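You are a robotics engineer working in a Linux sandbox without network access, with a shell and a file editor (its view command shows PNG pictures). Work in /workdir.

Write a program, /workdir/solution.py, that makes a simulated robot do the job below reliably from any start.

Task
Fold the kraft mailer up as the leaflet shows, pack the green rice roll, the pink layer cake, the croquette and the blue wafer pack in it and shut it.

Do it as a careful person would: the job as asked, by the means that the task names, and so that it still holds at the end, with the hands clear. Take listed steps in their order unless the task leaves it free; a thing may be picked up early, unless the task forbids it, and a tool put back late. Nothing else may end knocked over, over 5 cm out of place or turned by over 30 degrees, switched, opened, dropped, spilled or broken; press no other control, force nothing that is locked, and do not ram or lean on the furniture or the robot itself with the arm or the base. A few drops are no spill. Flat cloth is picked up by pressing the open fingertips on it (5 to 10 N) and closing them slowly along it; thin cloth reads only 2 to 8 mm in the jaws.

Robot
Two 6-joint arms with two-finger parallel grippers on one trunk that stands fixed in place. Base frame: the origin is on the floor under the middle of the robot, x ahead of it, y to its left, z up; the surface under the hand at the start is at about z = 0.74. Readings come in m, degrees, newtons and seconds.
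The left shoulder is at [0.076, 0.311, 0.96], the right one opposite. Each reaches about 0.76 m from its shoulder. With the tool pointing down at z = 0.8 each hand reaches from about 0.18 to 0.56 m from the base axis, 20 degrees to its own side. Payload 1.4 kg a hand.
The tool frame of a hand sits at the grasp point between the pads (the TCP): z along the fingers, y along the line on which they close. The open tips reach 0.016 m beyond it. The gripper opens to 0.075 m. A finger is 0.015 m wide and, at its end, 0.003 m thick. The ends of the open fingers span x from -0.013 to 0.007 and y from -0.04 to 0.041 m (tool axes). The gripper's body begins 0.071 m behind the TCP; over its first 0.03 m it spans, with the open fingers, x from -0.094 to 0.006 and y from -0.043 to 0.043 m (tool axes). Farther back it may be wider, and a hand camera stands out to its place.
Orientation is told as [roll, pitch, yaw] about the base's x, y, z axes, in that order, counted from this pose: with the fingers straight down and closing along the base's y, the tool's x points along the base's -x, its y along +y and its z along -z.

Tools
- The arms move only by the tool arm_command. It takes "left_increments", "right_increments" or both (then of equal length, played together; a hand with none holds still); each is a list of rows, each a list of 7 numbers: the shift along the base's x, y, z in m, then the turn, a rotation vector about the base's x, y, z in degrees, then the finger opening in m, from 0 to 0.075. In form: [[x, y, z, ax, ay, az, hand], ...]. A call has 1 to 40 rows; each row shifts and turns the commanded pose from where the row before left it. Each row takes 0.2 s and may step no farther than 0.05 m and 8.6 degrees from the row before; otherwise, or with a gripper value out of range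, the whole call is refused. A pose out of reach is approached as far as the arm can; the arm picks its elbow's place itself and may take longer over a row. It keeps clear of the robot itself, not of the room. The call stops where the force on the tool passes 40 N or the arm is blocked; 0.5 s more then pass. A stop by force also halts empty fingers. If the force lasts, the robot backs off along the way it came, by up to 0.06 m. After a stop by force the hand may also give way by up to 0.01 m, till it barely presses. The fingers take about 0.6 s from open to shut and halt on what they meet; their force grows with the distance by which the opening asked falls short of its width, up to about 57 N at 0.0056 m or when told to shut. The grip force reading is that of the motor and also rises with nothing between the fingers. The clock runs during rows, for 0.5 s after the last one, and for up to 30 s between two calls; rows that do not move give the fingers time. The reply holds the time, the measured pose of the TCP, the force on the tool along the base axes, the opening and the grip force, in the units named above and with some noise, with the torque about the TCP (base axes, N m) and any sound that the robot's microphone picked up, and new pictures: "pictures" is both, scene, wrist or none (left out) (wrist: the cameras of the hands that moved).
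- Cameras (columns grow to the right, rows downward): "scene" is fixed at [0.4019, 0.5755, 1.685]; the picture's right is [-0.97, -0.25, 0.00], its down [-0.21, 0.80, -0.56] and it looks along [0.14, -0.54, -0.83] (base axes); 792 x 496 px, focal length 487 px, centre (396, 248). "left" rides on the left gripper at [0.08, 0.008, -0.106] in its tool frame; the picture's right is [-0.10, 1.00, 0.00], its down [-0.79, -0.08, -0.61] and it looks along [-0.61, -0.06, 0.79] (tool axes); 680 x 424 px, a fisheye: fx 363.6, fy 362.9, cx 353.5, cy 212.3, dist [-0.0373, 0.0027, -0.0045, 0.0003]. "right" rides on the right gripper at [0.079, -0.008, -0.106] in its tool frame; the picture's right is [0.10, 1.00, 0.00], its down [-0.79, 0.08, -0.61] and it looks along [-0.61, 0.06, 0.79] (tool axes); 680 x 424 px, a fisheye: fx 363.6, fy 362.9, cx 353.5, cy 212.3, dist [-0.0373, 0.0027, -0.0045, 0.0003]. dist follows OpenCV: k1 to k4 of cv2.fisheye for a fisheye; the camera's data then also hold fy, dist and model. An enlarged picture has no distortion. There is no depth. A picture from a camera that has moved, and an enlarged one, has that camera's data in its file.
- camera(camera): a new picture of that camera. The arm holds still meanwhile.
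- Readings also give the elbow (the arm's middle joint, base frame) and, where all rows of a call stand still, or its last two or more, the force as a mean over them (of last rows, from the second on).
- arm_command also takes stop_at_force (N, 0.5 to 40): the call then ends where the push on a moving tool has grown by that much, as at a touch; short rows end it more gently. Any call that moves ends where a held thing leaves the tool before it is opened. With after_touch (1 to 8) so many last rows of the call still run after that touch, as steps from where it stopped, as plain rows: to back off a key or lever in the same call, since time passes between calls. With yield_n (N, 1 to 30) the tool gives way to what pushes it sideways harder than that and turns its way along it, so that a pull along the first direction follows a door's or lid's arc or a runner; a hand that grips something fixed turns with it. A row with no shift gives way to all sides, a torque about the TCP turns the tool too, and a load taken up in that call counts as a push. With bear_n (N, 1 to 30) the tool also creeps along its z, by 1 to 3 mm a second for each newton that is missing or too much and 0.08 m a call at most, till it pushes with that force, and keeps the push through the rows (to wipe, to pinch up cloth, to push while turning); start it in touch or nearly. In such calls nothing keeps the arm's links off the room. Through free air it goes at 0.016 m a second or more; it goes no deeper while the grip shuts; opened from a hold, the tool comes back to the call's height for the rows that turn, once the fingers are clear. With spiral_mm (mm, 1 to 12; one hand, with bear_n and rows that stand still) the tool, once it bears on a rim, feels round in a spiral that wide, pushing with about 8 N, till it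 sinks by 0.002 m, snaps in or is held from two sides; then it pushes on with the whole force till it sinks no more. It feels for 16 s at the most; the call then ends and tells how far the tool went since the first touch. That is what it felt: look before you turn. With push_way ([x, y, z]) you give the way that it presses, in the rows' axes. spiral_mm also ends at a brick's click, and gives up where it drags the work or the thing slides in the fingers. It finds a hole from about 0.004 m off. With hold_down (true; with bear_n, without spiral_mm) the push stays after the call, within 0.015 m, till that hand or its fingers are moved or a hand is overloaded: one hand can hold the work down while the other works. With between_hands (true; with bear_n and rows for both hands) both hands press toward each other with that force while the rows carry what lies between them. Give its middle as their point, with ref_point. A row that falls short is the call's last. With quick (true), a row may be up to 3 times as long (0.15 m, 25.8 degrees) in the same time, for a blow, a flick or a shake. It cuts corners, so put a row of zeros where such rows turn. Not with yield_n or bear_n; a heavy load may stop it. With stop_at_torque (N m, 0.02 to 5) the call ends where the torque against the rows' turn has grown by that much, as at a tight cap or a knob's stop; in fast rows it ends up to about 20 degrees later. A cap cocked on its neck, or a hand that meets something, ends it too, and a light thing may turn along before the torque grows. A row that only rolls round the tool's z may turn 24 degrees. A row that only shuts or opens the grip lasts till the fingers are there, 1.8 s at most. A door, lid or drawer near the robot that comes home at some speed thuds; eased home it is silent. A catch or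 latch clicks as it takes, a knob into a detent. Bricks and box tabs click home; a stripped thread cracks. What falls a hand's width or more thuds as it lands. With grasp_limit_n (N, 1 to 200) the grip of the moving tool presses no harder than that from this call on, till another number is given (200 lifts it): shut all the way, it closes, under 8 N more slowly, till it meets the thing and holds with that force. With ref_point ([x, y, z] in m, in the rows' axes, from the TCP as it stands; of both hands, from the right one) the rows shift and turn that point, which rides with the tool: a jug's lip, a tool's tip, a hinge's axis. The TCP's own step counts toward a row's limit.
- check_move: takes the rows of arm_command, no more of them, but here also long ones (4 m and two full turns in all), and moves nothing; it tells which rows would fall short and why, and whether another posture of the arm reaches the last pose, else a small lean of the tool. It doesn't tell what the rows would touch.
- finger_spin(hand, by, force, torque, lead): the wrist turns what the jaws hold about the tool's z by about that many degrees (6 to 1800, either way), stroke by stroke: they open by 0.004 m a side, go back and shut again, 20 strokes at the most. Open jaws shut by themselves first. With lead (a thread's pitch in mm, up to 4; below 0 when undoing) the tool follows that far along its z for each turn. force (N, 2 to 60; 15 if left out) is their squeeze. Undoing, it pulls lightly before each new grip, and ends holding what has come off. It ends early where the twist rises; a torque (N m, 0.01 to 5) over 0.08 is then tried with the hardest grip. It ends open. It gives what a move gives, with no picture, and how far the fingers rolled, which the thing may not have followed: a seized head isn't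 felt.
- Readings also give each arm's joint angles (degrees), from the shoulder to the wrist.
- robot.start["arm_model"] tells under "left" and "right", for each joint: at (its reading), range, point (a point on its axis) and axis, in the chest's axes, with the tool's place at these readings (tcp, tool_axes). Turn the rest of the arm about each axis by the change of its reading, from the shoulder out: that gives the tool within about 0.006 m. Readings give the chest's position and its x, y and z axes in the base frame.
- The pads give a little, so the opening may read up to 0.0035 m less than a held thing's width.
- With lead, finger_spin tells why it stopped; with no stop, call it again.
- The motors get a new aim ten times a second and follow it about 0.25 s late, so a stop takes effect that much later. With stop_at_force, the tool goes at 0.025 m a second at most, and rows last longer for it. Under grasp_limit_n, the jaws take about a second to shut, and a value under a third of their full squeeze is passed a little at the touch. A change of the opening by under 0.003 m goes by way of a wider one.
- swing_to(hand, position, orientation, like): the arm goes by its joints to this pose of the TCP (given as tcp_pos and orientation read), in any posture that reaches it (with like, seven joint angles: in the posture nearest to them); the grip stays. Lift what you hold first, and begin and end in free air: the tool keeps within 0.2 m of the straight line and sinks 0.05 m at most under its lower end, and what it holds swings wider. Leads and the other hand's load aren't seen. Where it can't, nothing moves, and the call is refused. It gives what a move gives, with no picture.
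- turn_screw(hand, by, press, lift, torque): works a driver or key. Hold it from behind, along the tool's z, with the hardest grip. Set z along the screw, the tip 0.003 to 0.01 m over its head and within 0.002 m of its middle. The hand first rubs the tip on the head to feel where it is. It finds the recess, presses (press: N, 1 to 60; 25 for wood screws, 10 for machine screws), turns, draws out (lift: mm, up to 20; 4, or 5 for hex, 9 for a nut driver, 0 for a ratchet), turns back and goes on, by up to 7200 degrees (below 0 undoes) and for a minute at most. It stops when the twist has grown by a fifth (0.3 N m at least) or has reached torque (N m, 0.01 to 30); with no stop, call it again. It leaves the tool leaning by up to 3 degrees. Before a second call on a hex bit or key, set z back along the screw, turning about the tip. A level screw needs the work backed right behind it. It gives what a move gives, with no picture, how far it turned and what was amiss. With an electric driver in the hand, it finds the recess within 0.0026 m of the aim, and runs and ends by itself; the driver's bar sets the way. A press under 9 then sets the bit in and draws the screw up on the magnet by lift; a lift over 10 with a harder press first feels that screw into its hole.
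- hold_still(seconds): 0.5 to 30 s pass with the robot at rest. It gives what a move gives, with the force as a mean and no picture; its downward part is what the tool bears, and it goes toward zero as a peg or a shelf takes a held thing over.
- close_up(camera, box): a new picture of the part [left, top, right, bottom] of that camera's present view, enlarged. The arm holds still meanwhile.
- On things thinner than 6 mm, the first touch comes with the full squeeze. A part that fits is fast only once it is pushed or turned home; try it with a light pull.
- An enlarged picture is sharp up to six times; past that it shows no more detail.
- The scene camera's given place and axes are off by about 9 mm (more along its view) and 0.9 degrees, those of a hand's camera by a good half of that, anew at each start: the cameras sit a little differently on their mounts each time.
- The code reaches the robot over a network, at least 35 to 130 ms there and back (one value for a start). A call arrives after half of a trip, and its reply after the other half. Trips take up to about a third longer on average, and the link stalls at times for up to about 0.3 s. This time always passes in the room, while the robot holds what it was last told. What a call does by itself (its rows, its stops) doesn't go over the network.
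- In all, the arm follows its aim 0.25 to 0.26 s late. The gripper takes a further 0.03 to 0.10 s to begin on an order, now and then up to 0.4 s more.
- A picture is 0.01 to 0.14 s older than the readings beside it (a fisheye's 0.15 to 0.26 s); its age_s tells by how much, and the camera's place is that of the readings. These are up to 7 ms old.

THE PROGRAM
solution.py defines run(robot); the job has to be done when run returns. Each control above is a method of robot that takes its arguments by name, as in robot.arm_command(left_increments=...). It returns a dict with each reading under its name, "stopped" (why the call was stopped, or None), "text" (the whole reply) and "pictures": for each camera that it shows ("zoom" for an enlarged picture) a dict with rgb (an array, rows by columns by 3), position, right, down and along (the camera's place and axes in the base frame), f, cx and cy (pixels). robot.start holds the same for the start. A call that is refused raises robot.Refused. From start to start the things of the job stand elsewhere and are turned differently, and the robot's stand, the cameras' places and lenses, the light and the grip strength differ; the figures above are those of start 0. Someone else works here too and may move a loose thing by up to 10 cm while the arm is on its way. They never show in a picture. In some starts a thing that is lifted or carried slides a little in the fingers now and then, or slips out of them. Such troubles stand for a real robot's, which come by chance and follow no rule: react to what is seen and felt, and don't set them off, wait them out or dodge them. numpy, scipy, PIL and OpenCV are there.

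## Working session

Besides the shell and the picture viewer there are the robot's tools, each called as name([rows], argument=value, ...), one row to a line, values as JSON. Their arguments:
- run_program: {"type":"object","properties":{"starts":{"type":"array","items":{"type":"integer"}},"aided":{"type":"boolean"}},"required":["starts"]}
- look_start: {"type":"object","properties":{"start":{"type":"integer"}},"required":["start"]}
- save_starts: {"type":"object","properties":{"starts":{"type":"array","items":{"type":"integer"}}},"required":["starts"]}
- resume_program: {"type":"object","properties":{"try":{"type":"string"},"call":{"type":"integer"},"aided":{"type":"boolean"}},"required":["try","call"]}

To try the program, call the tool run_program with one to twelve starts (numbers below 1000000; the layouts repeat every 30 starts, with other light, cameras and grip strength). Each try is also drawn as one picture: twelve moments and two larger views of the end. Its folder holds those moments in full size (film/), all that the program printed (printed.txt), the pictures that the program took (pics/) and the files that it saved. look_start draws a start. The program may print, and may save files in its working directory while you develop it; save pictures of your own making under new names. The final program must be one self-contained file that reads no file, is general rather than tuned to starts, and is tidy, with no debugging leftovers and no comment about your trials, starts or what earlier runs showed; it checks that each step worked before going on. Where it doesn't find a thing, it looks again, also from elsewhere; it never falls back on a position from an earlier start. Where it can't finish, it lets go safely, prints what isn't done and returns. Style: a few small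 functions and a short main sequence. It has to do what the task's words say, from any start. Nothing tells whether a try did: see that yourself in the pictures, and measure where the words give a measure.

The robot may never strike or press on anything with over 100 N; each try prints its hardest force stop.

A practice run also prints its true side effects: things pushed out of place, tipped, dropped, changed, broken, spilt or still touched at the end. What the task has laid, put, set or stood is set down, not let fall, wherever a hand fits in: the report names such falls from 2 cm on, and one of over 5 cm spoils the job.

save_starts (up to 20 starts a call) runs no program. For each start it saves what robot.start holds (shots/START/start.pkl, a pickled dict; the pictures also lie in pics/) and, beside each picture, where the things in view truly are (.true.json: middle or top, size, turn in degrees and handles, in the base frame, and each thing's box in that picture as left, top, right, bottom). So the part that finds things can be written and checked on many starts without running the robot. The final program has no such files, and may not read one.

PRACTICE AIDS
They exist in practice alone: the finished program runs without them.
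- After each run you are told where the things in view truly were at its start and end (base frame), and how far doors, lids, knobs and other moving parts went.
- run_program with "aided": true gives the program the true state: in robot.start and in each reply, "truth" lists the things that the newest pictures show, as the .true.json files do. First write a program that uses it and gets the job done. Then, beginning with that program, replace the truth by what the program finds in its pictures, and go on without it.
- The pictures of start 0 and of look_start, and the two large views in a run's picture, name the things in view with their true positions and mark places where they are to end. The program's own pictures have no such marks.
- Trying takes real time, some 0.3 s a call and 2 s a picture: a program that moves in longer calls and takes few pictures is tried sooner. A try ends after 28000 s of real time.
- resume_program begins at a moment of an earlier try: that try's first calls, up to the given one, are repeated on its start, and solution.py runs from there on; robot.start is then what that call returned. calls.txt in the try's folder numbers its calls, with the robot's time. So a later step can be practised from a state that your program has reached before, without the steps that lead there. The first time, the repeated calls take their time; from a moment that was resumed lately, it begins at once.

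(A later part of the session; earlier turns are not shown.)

run_program(starts=[330,331,332,333,335,337,338,339,340,341,342,346], aided=true)

```text
start 330: the program ran to its end; ended at 769 s after 489 calls; force stops 0; side effects: none; picture: runs/134_start330/film.png
truly, at the start (base frame, m): kraft mailer middle [0.464, -0.024, 0.741], turned 63.0 degrees; green rice roll middle [0.519, 0.379, 0.754], turned -67.0 degrees; kraft mailer inside top [0.461, -0.022, 0.742], turned 63.0 degrees; pink layer cake middle [0.595, 0.405, 0.754], turned -76.0 degrees; croquette middle [0.605, -0.408, 0.754], turned 52.0 degrees; blue wafer pack middle [0.539, -0.363, 0.753], turned 61.0 degrees; snack tray middle [0.557, 0.392, 0.745], turned -71.0 degrees; kraft mailer left inner wall middle [0.379, -0.193, 0.741], turned to 0.0 degrees (shut 90.0, open 0.0); kraft mailer right lid wing middle [0.353, 0.152, 0.741], turned to 0.0 degrees (shut 90.0, open 0.0); snack tray middle [0.572, -0.386, 0.745], turned 55.0 degrees; kraft mailer left wall top middle [0.394, -0.163, 0.741], turned to 0.0 degrees (shut 90.0, open 0.0); guava juice bottle middle [0.5, 0.89, 0.794], turned -115.0 degrees
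truly, at the end (base frame, m): kraft mailer left wall top middle [0.464, 0.091, 0.803], turned to 88.9 degrees (shut 90.0, open 0.0); kraft mailer right wall top middle [0.455, -0.088, 0.803], turned to 90.1 degrees (shut 90.0, open 0.0); kraft mailer left outer wall middle [0.464, 0.094, 0.772], turned to 89.6 degrees (shut 90.0, open 0.0); kraft mailer left inner wall middle [0.464, 0.088, 0.773], turned to 90.4 degrees (shut 90.0, open 0.0); kraft mailer right outer wall middle [0.455, -0.09, 0.772], turned to 89.6 degrees (shut 90.0, open 0.0); kraft mailer right inner wall middle [0.455, -0.085, 0.773], turned to 89.3 degrees (shut 90.0, open 0.0); kraft mailer right lid wing middle [0.455, -0.076, 0.778], turned to 103.2 degrees (shut 90.0, open 0.0); snack tray middle [0.558, 0.392, 0.745], turned -71.0 degrees; kraft mailer lid middle [0.46, 0.002, 0.801], turned to 91.3 degrees (shut 90.0, open 0.0); snack tray middle [0.574, -0.387, 0.745], turned 55.0 degrees; kraft mailer front wall middle [0.399, 0.005, 0.771], turned to 84.3 degrees (shut 90.0, open 0.0)
truly, parts that move: kraft mailer left inner wall turns from 90 (shut) to 0 (open) degrees: 0 at the start, 0 to 108.2 on the way, 90.4 at the end; kraft mailer right lid wing turns from 90 (shut) to 0 (open) degrees: 0 at the start, -1.4 to 172.1 on the way, 103.2 at the end; kraft mailer left wall top turns from 90 (shut) to 0 (open) degrees: 0 at the start, 0 to 89.6 on the way, 88.9 at the end; kraft mailer left outer wall turns from 90 (shut) to 0 (open) degrees: -0 at the start, -0.4 to 90.4 on the way, 89.6 at the end; kraft mailer left front ear turns from 90 (shut) to 0 (open) degrees: -0 at the start, -77.4 to 170 on the way, 89.5 at the end; kraft mailer right back ear turns from 90 (shut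) to 0 (open) degrees: 0 at the start, -2 to 172 on the way, 89.6 at the end; kraft mailer left back ear turns from 90 (shut) to 0 (open) degrees: 0 at the start, -4.9 to 172 on the way, 89.6 at the end; kraft mailer right inner wall turns from 90 (shut) to 0 (open) degrees: 0 at the start, 0 to 109.6 on the way, 89.3 at the end
DONE

start 331: the program ran to its end; ended at 785 s after 398 calls; force stops 0; side effects: none; picture: runs/134_start331/film.png
truly, at the start (base frame, m): kraft mailer middle [0.5, -0.096, 0.741], turned 49.0 degrees; green rice roll middle [0.456, 0.337, 0.754], turned 56.0 degrees; kraft mailer inside top [0.497, -0.093, 0.742], turned 49.0 degrees; pink layer cake middle [0.393, 0.386, 0.754], turned 47.0 degrees; croquette middle [0.48, -0.408, 0.754], turned -115.0 degrees; blue wafer pack middle [0.555, -0.438, 0.753], turned -106.0 degrees; kraft mailer tuck flap middle [0.304, 0.077, 0.741], turned to -0.0 degrees (shut 90.0, open 0.0); kraft mailer left inner wall middle [0.375, -0.238, 0.741], turned to 0.0 degrees (shut 90.0, open 0.0); kraft mailer left wall top middle [0.397, -0.213, 0.741], turned to 0.0 degrees (shut 90.0, open 0.0); kraft mailer left back ear middle [0.359, -0.124, 0.741], turned to 0.0 degrees (shut 90.0, open 0.0); kraft mailer left outer wall middle [0.419, -0.188, 0.741], turned to -0.0 degrees (shut 90.0, open 0.0); kraft mailer lid middle [0.368, 0.021, 0.741], turned to -0.0 degrees (shut 90.0, open 0.0); kraft mailer right lid wing middle [0.437, 0.102, 0.741], turned to 0.0 degrees (shut 90.0, open 0.0); kraft mailer left lid wing middle [0.296, -0.058, 0.741], turned to 0.0 degrees (shut 90.0, open 0.0); kraft mailer left front ear middle [0.49, -0.24, 0.741], turned to -0.0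 degrees (shut 90.0, open 0.0); kraft mailer back wall middle [0.434, -0.037, 0.741], turned to -0.0 degrees (shut 90.0, open 0.0)
truly, at the end (base frame, m): kraft mailer middle [0.379, -0.083, 0.741], turned 11.0 degrees; green rice roll middle [0.456, 0.337, 0.754], turned 56.0 degrees; kraft mailer inside top [0.379, -0.079, 0.742], turned 11.0 degrees; pink layer cake middle [0.393, 0.386, 0.754], turned 47.0 degrees; croquette middle [0.48, -0.408, 0.754], turned -115.0 degrees; blue wafer pack middle [0.555, -0.438, 0.753], turned -106.0 degrees; kraft mailer tuck flap middle [0.332, 0.175, 0.741], turned to 0.7 degrees (shut 90.0, open 0.0); kraft mailer lid middle [0.347, 0.091, 0.741], turned to 0.0 degrees (shut 90.0, open 0.0); kraft mailer right lid wing middle [0.452, 0.112, 0.741], turned to 1.0 degrees (shut 90.0, open 0.0); kraft mailer left lid wing middle [0.242, 0.073, 0.741], turned to 0.6 degrees (shut 90.0, open 0.0); kraft mailer left front ear middle [0.282, -0.19, 0.741], turned to 0.2 degrees (shut 90.0, open 0.0); kraft mailer back wall middle [0.363, 0.005, 0.741], turned to -0.0 degrees (shut 90.0, open 0.0); kraft mailer front wall middle [0.396, -0.17, 0.741], turned to 0.2 degrees (shut 90.0, open 0.0); kraft mailer right back ear middle [0.477, 0.024, 0.741], turned to 0.7 degrees (shut 90.0, open 0.0); kraft mailer left back ear middle [0.25, -0.018, 0.741], turned to 0.5 degrees (shut 90.0, open 0.0); snack tray middle [0.518, -0.423, 0.745], turned -112.0 degrees
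truly, parts that move: kraft mailer tuck flap turns from 90 (shut) to 0 (open) degrees: -0 at the start, -0 to 0.8 on the way, 0.7 at the end; kraft mailer left inner wall turns from 90 (shut) to 0 (open) degrees: 0 at the start, -0.1 to 0 on the way, -0.1 at the end; kraft mailer left wall top turns from 90 (shut) to 0 (open) degrees: 0 at the start, -0.1 to 0 on the way, -0.1 at the end; kraft mailer left back ear turns from 90 (shut) to 0 (open) degrees: 0 at the start, 0 to 0.6 on the way, 0.5 at the end; kraft mailer left outer wall turns from 90 (shut) to 0 (open) degrees: -0 at the start, -0 to -0 on the way, 0 at the end; kraft mailer lid turns from 90 (shut) to 0 (open) degrees: -0 at the start, -0 to 0.1 on the way, 0 at the end; kraft mailer right lid wing turns from 90 (shut) to 0 (open) degrees: 0 at the start, 0 to 1.1 on the way, 1 at the end; kraft mailer left lid wing turns from 90 (shut) to 0 (open) degrees: 0 at the start, 0 to 0.7 on the way, 0.6 at the end
FAILED lay_out the blank could not be slid into place

start 332: the program ran to its end; ended at 806 s after 515 calls; force stops 0; side effects: none; picture: runs/134_start332/film.png
truly, at the start (base frame, m): kraft mailer middle [0.42, -0.076, 0.741], turned -103.0 degrees; green rice roll middle [0.359, 0.427, 0.754], turned -121.0 degrees; kraft mailer inside top [0.424, -0.077, 0.742], turned -103.0 degrees; pink layer cake middle [0.425, 0.382, 0.754], turned -130.0 degrees; croquette middle [0.57, -0.416, 0.754], turned -6.0 degrees; blue wafer pack middle [0.574, -0.336, 0.753], turned 3.0 degrees; kraft mailer left front ear middle [0.361, 0.056, 0.741], turned to -0.0 degrees (shut 90.0, open 0.0); kraft mailer front wall middle [0.334, -0.056, 0.741], turned to 0.0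 degrees (shut 90.0, open 0.0); kraft mailer left outer wall middle [0.448, 0.044, 0.741], turned to -0.0 degrees (shut 90.0, open 0.0); kraft mailer left wall top middle [0.455, 0.077, 0.741], turned to 0.0 degrees (shut 90.0, open 0.0); kraft mailer left inner wall middle [0.462, 0.109, 0.741], turned to 0.0 degrees (shut 90.0, open 0.0); kraft mailer right inner wall middle [0.378, -0.26, 0.741], turned to 0.0 degrees (shut 90.0, open 0.0); kraft mailer right wall top middle [0.385, -0.228, 0.741], turned to 0.0 degrees (shut 90.0, open 0.0); kraft mailer right front ear middle [0.309, -0.169, 0.741], turned to -0.0 degrees (shut 90.0, open 0.0); kraft mailer right outer wall middle [0.393, -0.196, 0.741], turned to -0.0 degrees (shut 90.0, open 0.0); kraft mailer left back ear middle [0.531, 0.017, 0.741], turned to 0.0 degrees (shut 90.0, open 0.0)
truly, at the end (base frame, m): kraft mailer right wall top middle [0.419, -0.083, 0.803], turned to 91.4 degrees (shut 90.0, open 0.0); kraft mailer left wall top middle [0.445, 0.094, 0.803], turned to 86.9 degrees (shut 90.0, open 0.0); kraft mailer right outer wall middle [0.418, -0.086, 0.772], turned to 89.6 degrees (shut 90.0, open 0.0); kraft mailer right inner wall middle [0.419, -0.08, 0.772], turned to 87.9 degrees (shut 90.0, open 0.0); kraft mailer left outer wall middle [0.445, 0.097, 0.772], turned to 89.6 degrees (shut 90.0, open 0.0); kraft mailer left lid wing middle [0.443, 0.089, 0.778], turned to 89.1 degrees (shut 90.0, open 0.0); kraft mailer right lid wing middle [0.42, -0.072, 0.778], turned to 103.2 degrees (shut 90.0, open 0.0); kraft mailer left inner wall middle [0.444, 0.091, 0.773], turned to 92.4 degrees (shut 90.0, open 0.0); snack tray middle [0.392, 0.404, 0.745], turned -125.0 degrees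; kraft mailer lid middle [0.432, 0.006, 0.801], turned to 90.9 degrees (shut 90.0, open 0.0); snack tray middle [0.572, -0.378, 0.745], turned -3.0 degrees; kraft mailer front wall middle [0.371, 0.014, 0.772], turned to 84.4 degrees (shut 90.0, open 0.0); kraft mailer tuck flap middle [0.376, 0.014, 0.771], turned to 88.7 degrees (shut 90.0, open 0.0)
truly, parts that move: kraft mailer left front ear turns from 90 (shut) to 0 (open) degrees: -0 at the start, -80.2 to 170.1 on the way, 89.5 at the end; kraft mailer front wall turns from 90 (shut) to 0 (open) degrees: 0 at the start, 0 to 164.4 on the way, 84.4 at the end; kraft mailer left outer wall turns from 90 (shut) to 0 (open) degrees: -0 at the start, -0 to 90.5 on the way, 89.6 at the end; kraft mailer left wall top turns from 90 (shut) to 0 (open) degrees: 0 at the start, 0 to 88.4 on the way, 86.9 at the end; kraft mailer left inner wall turns from 90 (shut) to 0 (open) degrees: 0 at the start, 0 to 108.3 on the way, 92.4 at the end; kraft mailer right inner wall turns from 90 (shut) to 0 (open) degrees: 0 at the start, -0.1 to 107.8 on the way, 87.9 at the end; kraft mailer right wall top turns from 90 (shut) to 0 (open) degrees: 0 at the start, -0.1 to 101.8 on the way, 91.4 at the end; kraft mailer right front ear turns from 90 (shut) to 0 (open) degrees: -0 at the start, -80.2 to 170.3 on the way, 89.6 at the end
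DONE

start 333: the program ran to its end; ended at 709 s after 453 calls; force stops 0; side effects: none; picture: runs/134_start333/film.png
truly, at the start (base frame, m): kraft mailer middle [0.348, 0.072, 0.741], turned -65.0 degrees; green rice roll middle [0.443, 0.464, 0.754], turned 161.0 degrees; kraft mailer inside top [0.352, 0.073, 0.742], turned -65.0 degrees; pink layer cake middle [0.412, 0.391, 0.754], turned 152.0 degrees; croquette middle [0.427, -0.301, 0.754], turned 137.0 degrees; blue wafer pack middle [0.375, -0.362, 0.753], turned 146.0 degrees; kraft mailer left back ear middle [0.379, 0.213, 0.741], turned to 0.0 degrees (shut 90.0, open 0.0); kraft mailer left lid wing middle [0.465, 0.244, 0.741], turned to 0.0 degrees (shut 90.0, open 0.0); kraft mailer left inner wall middle [0.269, 0.243, 0.741], turned to 0.0 degrees (shut 90.0, open 0.0); kraft mailer left wall top middle [0.282, 0.214, 0.741], turned to 0.0 degrees (shut 90.0, open 0.0); kraft mailer left outer wall middle [0.296, 0.183, 0.741], turned to -0.0 degrees (shut 90.0, open 0.0); snack tray middle [0.428, 0.427, 0.745], turned 157.0 degrees; kraft mailer right front ear middle [0.317, -0.069, 0.741], turned to -0.0 degrees (shut 90.0, open 0.0); kraft mailer back wall middle [0.429, 0.109, 0.741], turned to -0.0 degrees (shut 90.0, open 0.0); kraft mailer lid middle [0.509, 0.146, 0.741], turned to -0.0 degrees (shut 90.0, open 0.0); kraft mailer front wall middle [0.268, 0.034, 0.741], turned to 0.0 degrees (shut 90.0, open 0.0)
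truly, at the end (base frame, m): kraft mailer left wall top middle [0.416, 0.089, 0.803], turned to 89.9 degrees (shut 90.0, open 0.0); kraft mailer right wall top middle [0.406, -0.09, 0.803], turned to 90.1 degrees (shut 90.0, open 0.0); snack tray middle [0.4, -0.332, 0.745], turned 140.0 degrees; kraft mailer left front ear middle [0.381, 0.091, 0.773], turned to 89.5 degrees (shut 90.0, open 0.0); kraft mailer left outer wall middle [0.416, 0.092, 0.772], turned to 89.6 degrees (shut 90.0, open 0.0); kraft mailer left lid wing middle [0.416, 0.083, 0.778], turned to 89.1 degrees (shut 90.0, open 0.0); kraft mailer right outer wall middle [0.406, -0.092, 0.772], turned to 89.6 degrees (shut 90.0, open 0.0); kraft mailer left inner wall middle [0.416, 0.086, 0.773], turned to 89.5 degrees (shut 90.0, open 0.0); kraft mailer right inner wall middle [0.406, -0.087, 0.773], turned to 89.2 degrees (shut 90.0, open 0.0); kraft mailer right lid wing middle [0.407, -0.078, 0.778], turned to 103.2 degrees (shut 90.0, open 0.0); snack tray middle [0.428, 0.427, 0.745], turned 157.0 degrees; kraft mailer lid middle [0.412, 0.0, 0.801], turned to 91.7 degrees (shut 90.0, open 0.0); kraft mailer tuck flap middle [0.355, 0.003, 0.771], turned to 87.7 degrees (shut 90.0, open 0.0); kraft mailer front wall middle [0.35, 0.003, 0.771], turned to 84.3 degrees (shut 90.0, open 0.0); leaflet middle [0.753, 0.07, 0.873], turned -97.0 degrees
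truly, parts that move: kraft mailer left back ear turns from 90 (shut) to 0 (open) degrees: 0 at the start, -6.8 to 172 on the way, 89.5 at the end; kraft mailer left lid wing turns from 90 (shut) to 0 (open) degrees: 0 at the start, 0 to 119.2 on the way, 89.1 at the end; kraft mailer left inner wall turns from 90 (shut) to 0 (open) degrees: 0 at the start, -0.1 to 107.3 on the way, 89.5 at the end; kraft mailer left wall top turns from 90 (shut) to 0 (open) degrees: 0 at the start, -0.1 to 97.4 on the way, 89.9 at the end; kraft mailer left outer wall turns from 90 (shut) to 0 (open) degrees: -0 at the start, -0 to 90.4 on the way, 89.6 at the end; kraft mailer right front ear turns from 90 (shut) to 0 (open) degrees: -0 at the start, -77.7 to 169.5 on the way, 89.5 at the end; kraft mailer back wall turns from 90 (shut) to 0 (open) degrees: -0 at the start, -0 to 141.3 on the way, 90.3 at the end; kraft mailer lid turns from 90 (shut) to 0 (open) degrees: -0 at the start, -1.6 to 91.8 on the way, 91.7 at the end
DONE

start 335: the program ran to its end; ended at 775 s after 500 calls; force stops 0; side effects: none; picture: runs/134_start335/film.png
truly, at the start (base frame, m): kraft mailer middle [0.485, -0.148, 0.741], turned 88.0 degrees; green rice roll middle [0.448, 0.245, 0.754], turned -73.0 degrees; kraft mailer inside top [0.481, -0.148, 0.742], turned 88.0 degrees; pink layer cake middle [0.526, 0.262, 0.754], turned -82.0 degrees; croquette middle [0.335, -0.493, 0.754], turned -105.0 degrees; blue wafer pack middle [0.413, -0.51, 0.753], turned -96.0 degrees; kraft mailer left lid wing middle [0.303, -0.25, 0.741], turned to 0.0 degrees (shut 90.0, open 0.0); kraft mailer left back ear middle [0.394, -0.261, 0.741], turned to 0.0 degrees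 (shut 90.0, open 0.0); kraft mailer lid middle [0.308, -0.143, 0.741], turned to -0.0 degrees (shut 90.0, open 0.0); kraft mailer tuck flap middle [0.223, -0.14, 0.741], turned to -0.0 degrees (shut 90.0, open 0.0); kraft mailer back wall middle [0.396, -0.145, 0.741], turned to -0.0 degrees (shut 90.0, open 0.0); kraft mailer left outer wall middle [0.481, -0.271, 0.741], turned to -0.0 degrees (shut 90.0, open 0.0); kraft mailer left wall top middle [0.48, -0.304, 0.741], turned to 0.0 degrees (shut 90.0, open 0.0); snack tray middle [0.487, 0.253, 0.745], turned -77.0 degrees; kraft mailer left inner wall middle [0.479, -0.337, 0.741], turned to 0.0 degrees (shut 90.0, open 0.0); snack tray middle [0.374, -0.501, 0.745], turned -102.0 degrees
truly, at the end (base frame, m): kraft mailer left wall top middle [0.463, 0.085, 0.803], turned to 88.2 degrees (shut 90.0, open 0.0); snack tray middle [0.487, 0.253, 0.745], turned -77.0 degrees; kraft mailer right wall top middle [0.455, -0.094, 0.803], turned to 90.4 degrees (shut 90.0, open 0.0); kraft mailer left outer wall middle [0.463, 0.087, 0.772], turned to 89.6 degrees (shut 90.0, open 0.0); kraft mailer left lid wing middle [0.463, 0.079, 0.778], turned to 89.1 degrees (shut 90.0, open 0.0); kraft mailer left inner wall middle [0.463, 0.082, 0.773], turned to 91.2 degrees (shut 90.0, open 0.0); kraft mailer right outer wall middle [0.455, -0.096, 0.772], turned to 89.6 degrees (shut 90.0, open 0.0); kraft mailer right inner wall middle [0.455, -0.091, 0.772], turned to 89.0 degrees (shut 90.0, open 0.0); kraft mailer right lid wing middle [0.455, -0.083, 0.778], turned to 103.2 degrees (shut 90.0, open 0.0); kraft mailer lid middle [0.46, -0.004, 0.801], turned to 91.5 degrees (shut 90.0, open 0.0); kraft mailer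 front wall middle [0.4, -0.002, 0.772], turned to 87.9 degrees (shut 90.0, open 0.0); kraft mailer tuck flap middle [0.403, -0.002, 0.771], turned to 88.0 degrees (shut 90.0, open 0.0); snack tray middle [0.374, -0.501, 0.745], turned -102.0 degrees; leaflet middle [0.8, 0.049, 0.873], turned -92.0 degrees
truly, parts that move: kraft mailer left lid wing turns from 90 (shut) to 0 (open) degrees: 0 at the start, -7.1 to 108.8 on the way, 89.1 at the end; kraft mailer left back ear turns from 90 (shut) to 0 (open) degrees: 0 at the start, -11.9 to 172 on the way, 90 at the end; kraft mailer lid turns from 90 (shut) to 0 (open) degrees: -0 at the start, -7.9 to 91.5 on the way, 91.5 at the end; kraft mailer tuck flap turns from 90 (shut) to 0 (open) degrees: -0 at the start, -1.3 to 119.3 on the way, 88 at the end; kraft mailer back wall turns from 90 (shut) to 0 (open) degrees: -0 at the start, -1 to 143.9 on the way, 90.6 at the end; kraft mailer left outer wall turns from 90 (shut) to 0 (open) degrees: -0 at the start, -0 to 90.5 on the way, 89.6 at the end; kraft mailer left wall top turns from 90 (shut) to 0 (open) degrees: 0 at the start, 0 to 100 on the way, 88.2 at the end; kraft mailer left inner wall turns from 90 (shut) to 0 (open) degrees: 0 at the start, 0 to 107.8 on the way, 91.2 at the end
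DONE

start 337: the program ran to its end; ended at 735 s after 478 calls; force stops 0; side effects: none; picture: runs/134_start337/film.png
truly, at the start (base frame, m): kraft mailer middle [0.407, -0.066, 0.741], turned 32.0 degrees; green rice roll middle [0.46, 0.498, 0.754], turned 127.0 degrees; kraft mailer inside top [0.405, -0.062, 0.742], turned 32.0 degrees; pink layer cake middle [0.393, 0.454, 0.754], turned 118.0 degrees; croquette middle [0.544, -0.324, 0.754], turned 66.0 degrees; blue wafer pack middle [0.469, -0.295, 0.753], turned 75.0 degrees; kraft mailer left outer wall middle [0.303, -0.131, 0.741], turned to -0.0 degrees (shut 90.0, open 0.0); kraft mailer left wall top middle [0.275, -0.148, 0.741], turned to 0.0 degrees (shut 90.0, open 0.0); kraft mailer left back ear middle [0.264, -0.052, 0.741], turned to 0.0 degrees (shut 90.0, open 0.0); kraft mailer left inner wall middle [0.247, -0.165, 0.741], turned to 0.0 degrees (shut 90.0, open 0.0); kraft mailer left front ear middle [0.356, -0.201, 0.741], turned to -0.0 degrees (shut 90.0, open 0.0); kraft mailer back wall middle [0.36, 0.01, 0.741], turned to -0.0 degrees (shut 90.0, open 0.0); kraft mailer front wall middle [0.454, -0.141, 0.741], turned to 0.0 degrees (shut 90.0, open 0.0); kraft mailer left lid wing middle [0.223, 0.029, 0.741], turned to 0.0 degrees (shut 90.0, open 0.0); kraft mailer tuck flap middle [0.269, 0.157, 0.741], turned to -0.0 degrees (shut 90.0, open 0.0); kraft mailer lid middle [0.314, 0.085, 0.741], turned to 0.0 degrees (shut 90.0, open 0.0)
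truly, at the end (base frame, m): kraft mailer right wall top middle [0.419, -0.075, 0.803], turned to 91.6 degrees (shut 90.0, open 0.0); kraft mailer left wall top middle [0.412, 0.104, 0.803], turned to 91.2 degrees (shut 90.0, open 0.0); kraft mailer right outer wall middle [0.419, -0.078, 0.772], turned to 89.6 degrees (shut 90.0, open 0.0); kraft mailer right front ear middle [0.384, -0.076, 0.772], turned to 89.5 degrees (shut 90.0, open 0.0); kraft mailer right inner wall middle [0.418, -0.072, 0.772], turned to 87.7 degrees (shut 90.0, open 0.0); kraft mailer left outer wall middle [0.412, 0.106, 0.772], turned to 89.6 degrees (shut 90.0, open 0.0); kraft mailer right lid wing middle [0.418, -0.064, 0.778], turned to 103.2 degrees (shut 90.0, open 0.0); kraft mailer left inner wall middle [0.412, 0.101, 0.772], turned to 88.2 degrees (shut 90.0, open 0.0); snack tray middle [0.506, -0.309, 0.745], turned 69.0 degrees; kraft mailer lid middle [0.416, 0.014, 0.801], turned to 91.4 degrees (shut 90.0, open 0.0); snack tray middle [0.427, 0.476, 0.745], turned 123.0 degrees; kraft mailer front wall middle [0.355, 0.012, 0.772], turned to 86.1 degrees (shut 90.0, open 0.0); kraft mailer tuck flap middle [0.359, 0.012, 0.771], turned to 88.1 degrees (shut 90.0, open 0.0)
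truly, parts that move: kraft mailer left outer wall turns from 90 (shut) to 0 (open) degrees: -0 at the start, -0 to 90.4 on the way, 89.6 at the end; kraft mailer left wall top turns from 90 (shut) to 0 (open) degrees: 0 at the start, 0 to 100 on the way, 91.2 at the end; kraft mailer left back ear turns from 90 (shut) to 0 (open) degrees: 0 at the start, -11.1 to 172 on the way, 89.6 at the end; kraft mailer left inner wall turns from 90 (shut) to 0 (open) degrees: 0 at the start, 0 to 108 on the way, 88.2 at the end; kraft mailer left front ear turns from 90 (shut) to 0 (open) degrees: -0 at the start, -77.9 to 168.3 on the way, 89.5 at the end; kraft mailer back wall turns from 90 (shut) to 0 (open) degrees: -0 at the start, -1 to 143.5 on the way, 90.7 at the end; kraft mailer front wall turns from 90 (shut) to 0 (open) degrees: 0 at the start, 0 to 164.6 on the way, 86.1 at the end; kraft mailer left lid wing turns from 90 (shut) to 0 (open) degrees: 0 at the start, -7.1 to 106.7 on the way, 89.1 at the end
DONE

start 338: the program ran to its end; ended at 786 s after 507 calls; force stops 0; side effects: none; picture: runs/134_start338/film.png
truly, at the start (base frame, m): kraft mailer middle [0.48, -0.253, 0.741], turned 55.0 degrees; green rice roll middle [0.423, 0.206, 0.754], turned -32.0 degrees; kraft mailer inside top [0.477, -0.251, 0.742], turned 55.0 degrees; pink layer cake middle [0.47, 0.27, 0.754], turned -41.0 degrees; croquette middle [0.525, -0.572, 0.754], turned 71.0 degrees; blue wafer pack middle [0.448, -0.55, 0.753], turned 80.0 degrees; kraft mailer tuck flap middle [0.266, -0.103, 0.741], turned to -0.0 degrees (shut 90.0, open 0.0); kraft mailer right lid wing middle [0.396, -0.063, 0.741], turned to 0.0 degrees (shut 90.0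, open 0.0); kraft mailer lid middle [0.335, -0.151, 0.741], turned to -0.0 degrees (shut 90.0, open 0.0); kraft mailer right back ear middle [0.475, -0.109, 0.741], turned to 0.0 degrees (shut 90.0, open 0.0); kraft mailer left lid wing middle [0.273, -0.238, 0.741], turned to 0.0 degrees (shut 90.0, open 0.0); kraft mailer back wall middle [0.407, -0.202, 0.741], turned to -0.0 degrees (shut 90.0, open 0.0); kraft mailer left inner wall middle [0.371, -0.408, 0.741], turned to 0.0 degrees (shut 90.0, open 0.0); snack tray middle [0.446, 0.238, 0.745], turned -36.0 degrees; kraft mailer left wall top middle [0.39, -0.381, 0.741], turned to 0.0 degrees (shut 90.0, open 0.0); kraft mailer left back ear middle [0.342, -0.297, 0.741], turned to 0.0 degrees (shut 90.0, open 0.0)
truly, at the end (base frame, m): kraft mailer right wall top middle [0.424, -0.138, 0.803], turned to 88.3 degrees (shut 90.0, open 0.0); kraft mailer left wall top middle [0.437, 0.041, 0.803], turned to 88.5 degrees (shut 90.0, open 0.0); snack tray middle [0.446, 0.235, 0.745], turned -36.0 degrees; kraft mailer right outer wall middle [0.424, -0.14, 0.772], turned to 89.5 degrees (shut 90.0, open 0.0); kraft mailer right inner wall middle [0.424, -0.135, 0.773], turned to 91.0 degrees (shut 90.0, open 0.0); kraft mailer left outer wall middle [0.438, 0.044, 0.772], turned to 89.5 degrees (shut 90.0, open 0.0); kraft mailer left lid wing middle [0.44, 0.035, 0.778], turned to 89.1 degrees (shut 90.0, open 0.0); kraft mailer left inner wall middle [0.437, 0.038, 0.773], turned to 90.9 degrees (shut 90.0, open 0.0); kraft mailer lid middle [0.434, -0.048, 0.801], turned to 93.9 degrees (shut 90.0, open 0.0); kraft mailer front wall middle [0.371, -0.044, 0.772], turned to 86.9 degrees (shut 90.0,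 open 0.0); kraft mailer tuck flap middle [0.376, -0.044, 0.771], turned to 85.4 degrees (shut 90.0, open 0.0); kraft mailer back wall middle [0.49, -0.053, 0.772], turned to 88.2 degrees (shut 90.0, open 0.0); snack tray middle [0.487, -0.561, 0.745], turned 74.0 degrees
truly, parts that move: kraft mailer tuck flap turns from 90 (shut) to 0 (open) degrees: -0 at the start, -0 to 118.8 on the way, 85.4 at the end; kraft mailer right lid wing turns from 90 (shut) to 0 (open) degrees: 0 at the start, -0.6 to 172 on the way, 103.2 at the end; kraft mailer lid turns from 90 (shut) to 0 (open) degrees: -0 at the start, -4.5 to 93.9 on the way, 93.9 at the end; kraft mailer right back ear turns from 90 (shut) to 0 (open) degrees: 0 at the start, -11.7 to 172 on the way, 89.5 at the end; kraft mailer left lid wing turns from 90 (shut) to 0 (open) degrees: 0 at the start, -1.5 to 120.9 on the way, 89.1 at the end; kraft mailer back wall turns from 90 (shut) to 0 (open) degrees: -0 at the start, -0 to 143.8 on the way, 88.2 at the end; kraft mailer left inner wall turns from 90 (shut) to 0 (open) degrees: 0 at the start, 0 to 99.6 on the way, 90.9 at the end; kraft mailer left wall top turns from 90 (shut) to 0 (open) degrees: 0 at the start, -0.1 to 100.2 on the way, 88.5 at the end
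DONE

start 339: the program ran to its end; ended at 813 s after 517 calls; force stops 0; side effects: none; picture: runs/134_start339/film.png
truly, at the start (base frame, m): kraft mailer middle [0.465, 0.037, 0.741], turned -144.0 degrees; green rice roll middle [0.462, 0.4, 0.754], turned 2.0 degrees; kraft mailer inside top [0.467, 0.033, 0.742], turned -144.0 degrees; pink layer cake middle [0.465, 0.48, 0.754], turned -7.0 degrees; croquette middle [0.35, -0.298, 0.754], turned -104.0 degrees; blue wafer pack middle [0.429, -0.312, 0.753], turned -95.0 degrees; kraft mailer right inner wall middle [0.311, -0.074, 0.741], turned to 0.0 degrees (shut 90.0, open 0.0); kraft mailer right wall top middle [0.338, -0.055, 0.741], turned to 0.0 degrees (shut 90.0, open 0.0); kraft mailer front wall middle [0.413, 0.109, 0.741], turned to 0.0 degrees (shut 90.0, open 0.0); kraft mailer right outer wall middle [0.365, -0.035, 0.741], turned to -0.0 degrees (shut 90.0, open 0.0); kraft mailer left front ear middle [0.507, 0.175, 0.741], turned to -0.0 degrees (shut 90.0, open 0.0); kraft mailer right front ear middle [0.32, 0.04, 0.741], turned to -0.0 degrees (shut 90.0, open 0.0); kraft mailer right back ear middle [0.423, -0.102, 0.741], turned to 0.0 degrees (shut 90.0, open 0.0); snack tray middle [0.463, 0.44, 0.745], turned -2.0 degrees; kraft mailer left outer wall middle [0.565, 0.108, 0.741], turned to -0.0 degrees (shut 90.0, open 0.0); kraft mailer right lid wing middle [0.482, -0.171, 0.741], turned to 0.0 degrees (shut 90.0, open 0.0)
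truly, at the end (base frame, m): kraft mailer right wall top middle [0.43, -0.065, 0.803], turned to 88.3 degrees (shut 90.0, open 0.0); kraft mailer left wall top middle [0.435, 0.114, 0.803], turned to 89.2 degrees (shut 90.0, open 0.0); snack tray middle [0.39, -0.305, 0.745], turned -101.0 degrees; kraft mailer right outer wall middle [0.43, -0.067, 0.772], turned to 89.6 degrees (shut 90.0, open 0.0); kraft mailer left outer wall middle [0.435, 0.117, 0.772], turned to 89.6 degrees (shut 90.0, open 0.0); kraft mailer right inner wall middle [0.43, -0.062, 0.773], turned to 91.0 degrees (shut 90.0, open 0.0); kraft mailer left lid wing middle [0.435, 0.108, 0.778], turned to 89.1 degrees (shut 90.0, open 0.0); kraft mailer right lid wing middle [0.431, -0.054, 0.778], turned to 103.2 degrees (shut 90.0, open 0.0); kraft mailer left inner wall middle [0.435, 0.111, 0.773], turned to 90.2 degrees (shut 90.0, open 0.0); snack tray middle [0.466, 0.444, 0.745], turned -3.0 degrees; kraft mailer lid middle [0.434, 0.024, 0.801], turned to 92.2 degrees (shut 90.0, open 0.0); kraft mailer front wall middle [0.373, 0.026, 0.772], turned to 87.8 degrees (shut 90.0, open 0.0); kraft mailer tuck flap middle [0.377, 0.026, 0.771], turned to 87.3 degrees (shut 90.0, open 0.0); kraft mailer back wall middle [0.49, 0.023, 0.772], turned to 89.9 degrees (shut 90.0, open 0.0)
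truly, parts that move: kraft mailer right inner wall turns from 90 (shut) to 0 (open) degrees: 0 at the start, -0.1 to 101.9 on the way, 91 at the end; kraft mailer right wall top turns from 90 (shut) to 0 (open) degrees: 0 at the start, 0 to 89.5 on the way, 88.3 at the end; kraft mailer front wall turns from 90 (shut) to 0 (open) degrees: 0 at the start, 0 to 164.9 on the way, 87.8 at the end; kraft mailer right outer wall turns from 90 (shut) to 0 (open) degrees: -0 at the start, -0 to 90.5 on the way, 89.6 at the end; kraft mailer left front ear turns from 90 (shut) to 0 (open) degrees: -0 at the start, -77.8 to 168.2 on the way, 89.5 at the end; kraft mailer right front ear turns from 90 (shut) to 0 (open) degrees: -0 at the start, -81.5 to 168.7 on the way, 89.6 at the end; kraft mailer right back ear turns from 90 (shut) to 0 (open) degrees: 0 at the start, -12.4 to 172 on the way, 90 at the end; kraft mailer left outer wall turns from 90 (shut) to 0 (open) degrees: -0 at the start, -0.1 to 90.4 on the way, 89.6 at the end
DONE

start 340: the program ran to its end; ended at 677 s after 457 calls; force stops 0; side effects: none; picture: runs/134_start340/film.png
truly, at the start (base frame, m): kraft mailer middle [0.404, 0.022, 0.741], turned -132.0 degrees; green rice roll middle [0.443, 0.435, 0.754], turned -138.0 degrees; kraft mailer inside top [0.407, 0.019, 0.742], turned -132.0 degrees; pink layer cake middle [0.492, 0.372, 0.754], turned -147.0 degrees; croquette middle [0.436, -0.45, 0.754], turned -38.0 degrees; blue wafer pack middle [0.482, -0.385, 0.753], turned -29.0 degrees; snack tray middle [0.459, -0.418, 0.745], turned -35.0 degrees; snack tray middle [0.468, 0.403, 0.745], turned -142.0 degrees; guava juice bottle middle [0.45, 0.84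, 0.794], turned -115.0 degrees; kraft mailer right lid wing middle [0.464, -0.178, 0.741], turned to 0.0 degrees (shut 90.0, open 0.0); guava juice bottle middle [0.36, 0.92, 0.794], turned -65.0 degrees; kraft mailer left front ear middle [0.418, 0.165, 0.741], turned to -0.0 degrees (shut 90.0, open 0.0); mango juice bottle middle [0.45, 0.92, 0.794], turned -90.0 degrees
truly, at the end (base frame, m): kraft mailer right wall top middle [0.422, -0.064, 0.803], turned to 89.0 degrees (shut 90.0, open 0.0); kraft mailer left wall top middle [0.424, 0.116, 0.803], turned to 88.3 degrees (shut 90.0, open 0.0); kraft mailer right outer wall middle [0.422, -0.066, 0.772], turned to 89.6 degrees (shut 90.0, open 0.0); kraft mailer left outer wall middle [0.424, 0.118, 0.772], turned to 89.6 degrees (shut 90.0, open 0.0); kraft mailer right inner wall middle [0.422, -0.061, 0.773], turned to 90.4 degrees (shut 90.0, open 0.0); kraft mailer right lid wing middle [0.423, -0.052, 0.778], turned to 103.2 degrees (shut 90.0, open 0.0); kraft mailer left inner wall middle [0.424, 0.113, 0.773], turned to 91.1 degrees (shut 90.0, open 0.0); snack tray middle [0.469, 0.402, 0.745], turned -142.0 degrees; kraft mailer lid middle [0.424, 0.026, 0.801], turned to 91.9 degrees (shut 90.0, open 0.0); snack tray middle [0.459, -0.418, 0.745], turned -35.0 degrees; kraft mailer front wall middle [0.362, 0.027, 0.771], turned to 84.3 degrees (shut 90.0, open 0.0)
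truly, parts that move: kraft mailer right lid wing turns from 90 (shut) to 0 (open) degrees: 0 at the start, 0 to 172.1 on the way, 103.2 at the end; kraft mailer left front ear turns from 90 (shut) to 0 (open) degrees: -0 at the start, -79.7 to 168.5 on the way, 89.6 at the end; kraft mailer right back ear turns from 90 (shut) to 0 (open) degrees: 0 at the start, -9 to 172 on the way, 89.5 at the end; kraft mailer right inner wall turns from 90 (shut) to 0 (open) degrees: -0 at the start, -0.1 to 108.2 on the way, 90.4 at the end; kraft mailer left wall top turns from 90 (shut) to 0 (open) degrees: 0 at the start, -0.1 to 100 on the way, 88.3 at the end; kraft mailer left inner wall turns from 90 (shut) to 0 (open) degrees: 0 at the start, -0.1 to 107.5 on the way, 91.1 at the end; kraft mailer front wall turns from 90 (shut) to 0 (open) degrees: 0 at the start, 0 to 164.2 on the way, 84.3 at the end; kraft mailer left outer wall turns from 90 (shut) to 0 (open) degrees: -0 at the start, -0 to 90.5 on the way, 89.6 at the end
DONE

start 341: the program ran to its end; ended at 736 s after 475 calls; force stops 0; side effects: none; picture: runs/134_start341/film.png
truly, at the start (base frame, m): kraft mailer middle [0.358, 0.036, 0.741], turned -78.0 degrees; green rice roll middle [0.494, 0.461, 0.754], turned 170.0 degrees; kraft mailer inside top [0.362, 0.037, 0.742], turned -78.0 degrees; pink layer cake middle [0.475, 0.384, 0.754], turned 161.0 degrees; croquette middle [0.291, -0.329, 0.754], turned -32.0 degrees; blue wafer pack middle [0.33, -0.259, 0.753], turned -23.0 degrees; kraft mailer right front ear middle [0.295, -0.095, 0.741], turned to -0.0 degrees (shut 90.0, open 0.0); kraft mailer front wall middle [0.271, 0.018, 0.741], turned to 0.0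 degrees (shut 90.0, open 0.0); kraft mailer right outer wall middle [0.382, -0.085, 0.741], turned to -0.0 degrees (shut 90.0, open 0.0); kraft mailer right wall top middle [0.389, -0.117, 0.741], turned to 0.0 degrees (shut 90.0, open 0.0); kraft mailer left outer wall middle [0.333, 0.156, 0.741], turned to -0.0 degrees (shut 90.0, open 0.0); kraft mailer left wall top middle [0.326, 0.189, 0.741], turned to 0.0 degrees (shut 90.0, open 0.0); kraft mailer left front ear middle [0.249, 0.131, 0.741], turned to -0.0 degrees (shut 90.0, open 0.0); kraft mailer left inner wall middle [0.32, 0.221, 0.741], turned to 0.0 degrees (shut 90.0, open 0.0); kraft mailer right inner wall middle [0.395, -0.15, 0.741], turned to 0.0 degrees (shut 90.0, open 0.0); kraft mailer left back ear middle [0.42, 0.166, 0.741], turned to 0.0 degrees (shut 90.0, open 0.0)
truly, at the end (base frame, m): kraft mailer right wall top middle [0.444, -0.079, 0.803], turned to 87.0 degrees (shut 90.0, open 0.0); kraft mailer left wall top middle [0.44, 0.101, 0.803], turned to 89.0 degrees (shut 90.0, open 0.0); kraft mailer right outer wall middle [0.444, -0.081, 0.772], turned to 89.6 degrees (shut 90.0, open 0.0); kraft mailer right inner wall middle [0.444, -0.076, 0.773], turned to 92.3 degrees (shut 90.0, open 0.0); kraft mailer left outer wall middle [0.44, 0.103, 0.772], turned to 89.6 degrees (shut 90.0, open 0.0); kraft mailer left front ear middle [0.404, 0.1, 0.773], turned to 89.6 degrees (shut 90.0, open 0.0); kraft mailer left lid wing middle [0.44, 0.095, 0.778], turned to 89.1 degrees (shut 90.0, open 0.0); kraft mailer left inner wall middle [0.44, 0.098, 0.773], turned to 90.4 degrees (shut 90.0, open 0.0); snack tray middle [0.311, -0.294, 0.745], turned -29.0 degrees; snack tray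 middle [0.484, 0.422, 0.745], turned 166.0 degrees; kraft mailer lid middle [0.442, 0.011, 0.801], turned to 91.2 degrees (shut 90.0, open 0.0); kraft mailer tuck flap middle [0.386, 0.01, 0.771], turned to 88.3 degrees (shut 90.0, open 0.0); kraft mailer front wall middle [0.381, 0.01, 0.771], turned to 84.2 degrees (shut 90.0, open 0.0); leaflet middle [0.778, 0.049, 0.873], turned -85.0 degrees
truly, parts that move: kraft mailer right front ear turns from 90 (shut) to 0 (open) degrees: -0 at the start, -80.8 to 168.5 on the way, 89.5 at the end; kraft mailer front wall turns from 90 (shut) to 0 (open) degrees: 0 at the start, 0 to 164.6 on the way, 84.2 at the end; kraft mailer right outer wall turns from 90 (shut) to 0 (open) degrees: -0 at the start, -0 to 90.5 on the way, 89.6 at the end; kraft mailer right wall top turns from 90 (shut) to 0 (open) degrees: 0 at the start, 0 to 92.9 on the way, 87 at the end; kraft mailer left outer wall turns from 90 (shut) to 0 (open) degrees: -0 at the start, -0.5 to 90.4 on the way, 89.6 at the end; kraft mailer left wall top turns from 90 (shut) to 0 (open) degrees: 0 at the start, -0.1 to 100.7 on the way, 89 at the end; kraft mailer left front ear turns from 90 (shut) to 0 (open) degrees: -0 at the start, -78.2 to 171.5 on the way, 89.6 at the end; kraft mailer left inner wall turns from 90 (shut) to 0 (open) degrees: 0 at the start, 0 to 108.1 on the way, 90.4 at the end
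DONE

start 342: the program ran to its end; ended at 818 s after 539 calls; force stops 2, the hardest at 40 N; side effects: none; picture: runs/134_start342/film.png
truly, at the start (base frame, m): kraft mailer middle [0.442, 0.103, 0.741], turned 48.0 degrees; green rice roll middle [0.356, 0.463, 0.754], turned 2.0 degrees; kraft mailer inside top [0.439, 0.106, 0.742], turned 48.0 degrees; pink layer cake middle [0.358, 0.543, 0.754], turned -7.0 degrees; croquette middle [0.584, -0.351, 0.754], turned 115.0 degrees; blue wafer pack middle [0.513, -0.389, 0.753], turned 124.0 degrees; kraft mailer lid middle [0.31, 0.221, 0.741], turned to -0.0 degrees (shut 90.0, open 0.0); kraft mailer tuck flap middle [0.247, 0.278, 0.741], turned to -0.0 degrees (shut 90.0, open 0.0); kraft mailer right lid wing middle [0.38, 0.302, 0.741], turned to 0.0 degrees (shut 90.0, open 0.0); kraft mailer back wall middle [0.376, 0.163, 0.741], turned to -0.0 degrees (shut 90.0, open 0.0); kraft mailer left lid wing middle [0.238, 0.143, 0.741], turned to 0.0 degrees (shut 90.0, open 0.0); kraft mailer right back ear middle [0.454, 0.248, 0.741], turned to 0.0 degrees (shut 90.0, open 0.0); kraft mailer left back ear middle [0.3, 0.076, 0.741], turned to 0.0 degrees (shut 90.0, open 0.0); snack tray middle [0.548, -0.37, 0.745], turned 118.0 degrees; kraft mailer right outer wall middle [0.524, 0.195, 0.741], turned to -0.0 degrees (shut 90.0, open 0.0); kraft mailer left outer wall middle [0.36, 0.012, 0.741], turned to -0.0 degrees (shut 90.0, open 0.0)
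truly, at the end (base frame, m): kraft mailer right wall top middle [0.432, -0.073, 0.803], turned to 86.7 degrees (shut 90.0, open 0.0); kraft mailer left wall top middle [0.429, 0.107, 0.803], turned to 89.8 degrees (shut 90.0, open 0.0); kraft mailer right outer wall middle [0.432, -0.075, 0.772], turned to 89.5 degrees (shut 90.0, open 0.0); kraft mailer left outer wall middle [0.429, 0.109, 0.772], turned to 89.5 degrees (shut 90.0, open 0.0); kraft mailer right inner wall middle [0.432, -0.07, 0.773], turned to 92.6 degrees (shut 90.0, open 0.0); kraft mailer left lid wing middle [0.432, 0.101, 0.778], turned to 89.1 degrees (shut 90.0, open 0.0); kraft mailer right lid wing middle [0.435, -0.061, 0.778], turned to 103.2 degrees (shut 90.0, open 0.0); kraft mailer left inner wall middle [0.429, 0.104, 0.773], turned to 89.6 degrees (shut 90.0, open 0.0); kraft mailer lid middle [0.434, 0.017, 0.801], turned to 94.0 degrees (shut 90.0, open 0.0); snack tray middle [0.55, -0.369, 0.745], turned 118.0 degrees; kraft mailer tuck flap middle [0.376, 0.016, 0.771], turned to 85.2 degrees (shut 90.0, open 0.0); kraft mailer front wall middle [0.37, 0.016, 0.772], turned to 85.4 degrees (shut 90.0, open 0.0); snack tray middle [0.357, 0.502, 0.745], turned -2.0 degrees
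truly, parts that move: kraft mailer lid turns from 90 (shut) to 0 (open) degrees: -0 at the start, -1.3 to 94.1 on the way, 94 at the end; kraft mailer tuck flap turns from 90 (shut) to 0 (open) degrees: -0 at the start, -0 to 116.3 on the way, 85.2 at the end; kraft mailer right lid wing turns from 90 (shut) to 0 (open) degrees: 0 at the start, 0 to 172 on the way, 103.2 at the end; kraft mailer back wall turns from 90 (shut) to 0 (open) degrees: -0 at the start, -1 to 141.1 on the way, 88 at the end; kraft mailer left lid wing turns from 90 (shut) to 0 (open) degrees: 0 at the start, -0.2 to 110.7 on the way, 89.1 at the end; kraft mailer right back ear turns from 90 (shut) to 0 (open) degrees: 0 at the start, -6.3 to 170.5 on the way, 89.5 at the end; kraft mailer left back ear turns from 90 (shut) to 0 (open) degrees: 0 at the start, -6.3 to 168 on the way, 89.5 at the end; kraft mailer right outer wall turns from 90 (shut) to 0 (open) degrees: -0 at the start, -0 to 90.5 on the way, 89.5 at the end
DONE

start 346: the program ran to its end; ended at 758 s after 484 calls; force stops 0; side effects: none; picture: runs/134_start346/film.png
truly, at the start (base frame, m): kraft mailer middle [0.461, 0.118, 0.741], turned -96.0 degrees; green rice roll middle [0.657, 0.424, 0.754], turned 68.0 degrees; kraft mailer inside top [0.465, 0.118, 0.742], turned -96.0 degrees; pink layer cake middle [0.585, 0.459, 0.754], turned 59.0 degrees; croquette middle [0.535, -0.36, 0.754], turned 32.0 degrees; blue wafer pack middle [0.49, -0.294, 0.753], turned 41.0 degrees; snack tray middle [0.512, -0.327, 0.745], turned 35.0 degrees; kraft mailer left front ear middle [0.385, 0.241, 0.741], turned to -0.0 degrees (shut 90.0, open 0.0); kraft mailer left inner wall middle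 [0.479, 0.306, 0.741], turned to 0.0 degrees (shut 90.0, open 0.0); kraft mailer left wall top middle [0.476, 0.274, 0.741], turned to 0.0 degrees (shut 90.0, open 0.0); kraft mailer left outer wall middle [0.473, 0.24, 0.741], turned to -0.0 degrees (shut 90.0, open 0.0)
truly, at the end (base frame, m): kraft mailer right wall top middle [0.471, -0.055, 0.803], turned to 87.4 degrees (shut 90.0, open 0.0); kraft mailer left wall top middle [0.46, 0.124, 0.803], turned to 90.8 degrees (shut 90.0, open 0.0); kraft mailer right outer wall middle [0.471, -0.057, 0.772], turned to 89.6 degrees (shut 90.0, open 0.0); kraft mailer left outer wall middle [0.46, 0.127, 0.772], turned to 89.6 degrees (shut 90.0, open 0.0); kraft mailer right inner wall middle [0.471, -0.052, 0.773], turned to 91.9 degrees (shut 90.0, open 0.0); kraft mailer left lid wing middle [0.459, 0.118, 0.778], turned to 89.1 degrees (shut 90.0, open 0.0); kraft mailer right lid wing middle [0.47, -0.043, 0.778], turned to 103.2 degrees (shut 90.0, open 0.0); kraft mailer left inner wall middle [0.46, 0.121, 0.772], turned to 88.5 degrees (shut 90.0, open 0.0); snack tray middle [0.512, -0.328, 0.745], turned 35.0 degrees; kraft mailer lid middle [0.466, 0.035, 0.801], turned to 91.0 degrees (shut 90.0, open 0.0); kraft mailer tuck flap middle [0.409, 0.031, 0.771], turned to 88.5 degrees (shut 90.0, open 0.0); kraft mailer front wall middle [0.405, 0.031, 0.772], turned to 84.4 degrees (shut 90.0, open 0.0); snack tray middle [0.627, 0.439, 0.745], turned 64.0 degrees
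truly, parts that move: kraft mailer left front ear turns from 90 (shut) to 0 (open) degrees: -0 at the start, -79.9 to 169 on the way, 89.5 at the end; kraft mailer left inner wall turns from 90 (shut) to 0 (open) degrees: 0 at the start, -0.1 to 107.3 on the way, 88.5 at the end; kraft mailer left wall top turns from 90 (shut) to 0 (open) degrees: 0 at the start, -0.1 to 100.5 on the way, 90.8 at the end; kraft mailer left outer wall turns from 90 (shut) to 0 (open) degrees: -0 at the start, -0.3 to 90.4 on the way, 89.6 at the end; kraft mailer front wall turns from 90 (shut) to 0 (open) degrees: 0 at the start, 0 to 164.6 on the way, 84.4 at the end; kraft mailer left back ear turns from 90 (shut) to 0 (open) degrees: 0 at the start, -13 to 172 on the way, 89.6 at the end; kraft mailer right inner wall turns from 90 (shut) to 0 (open) degrees: 0 at the start, -0.1 to 106.2 on the way, 91.9 at the end; kraft mailer back wall turns from 90 (shut) to 0 (open) degrees: -0 at the start, -1 to 144.4 on the way, 91.1 at the end
DONE
```

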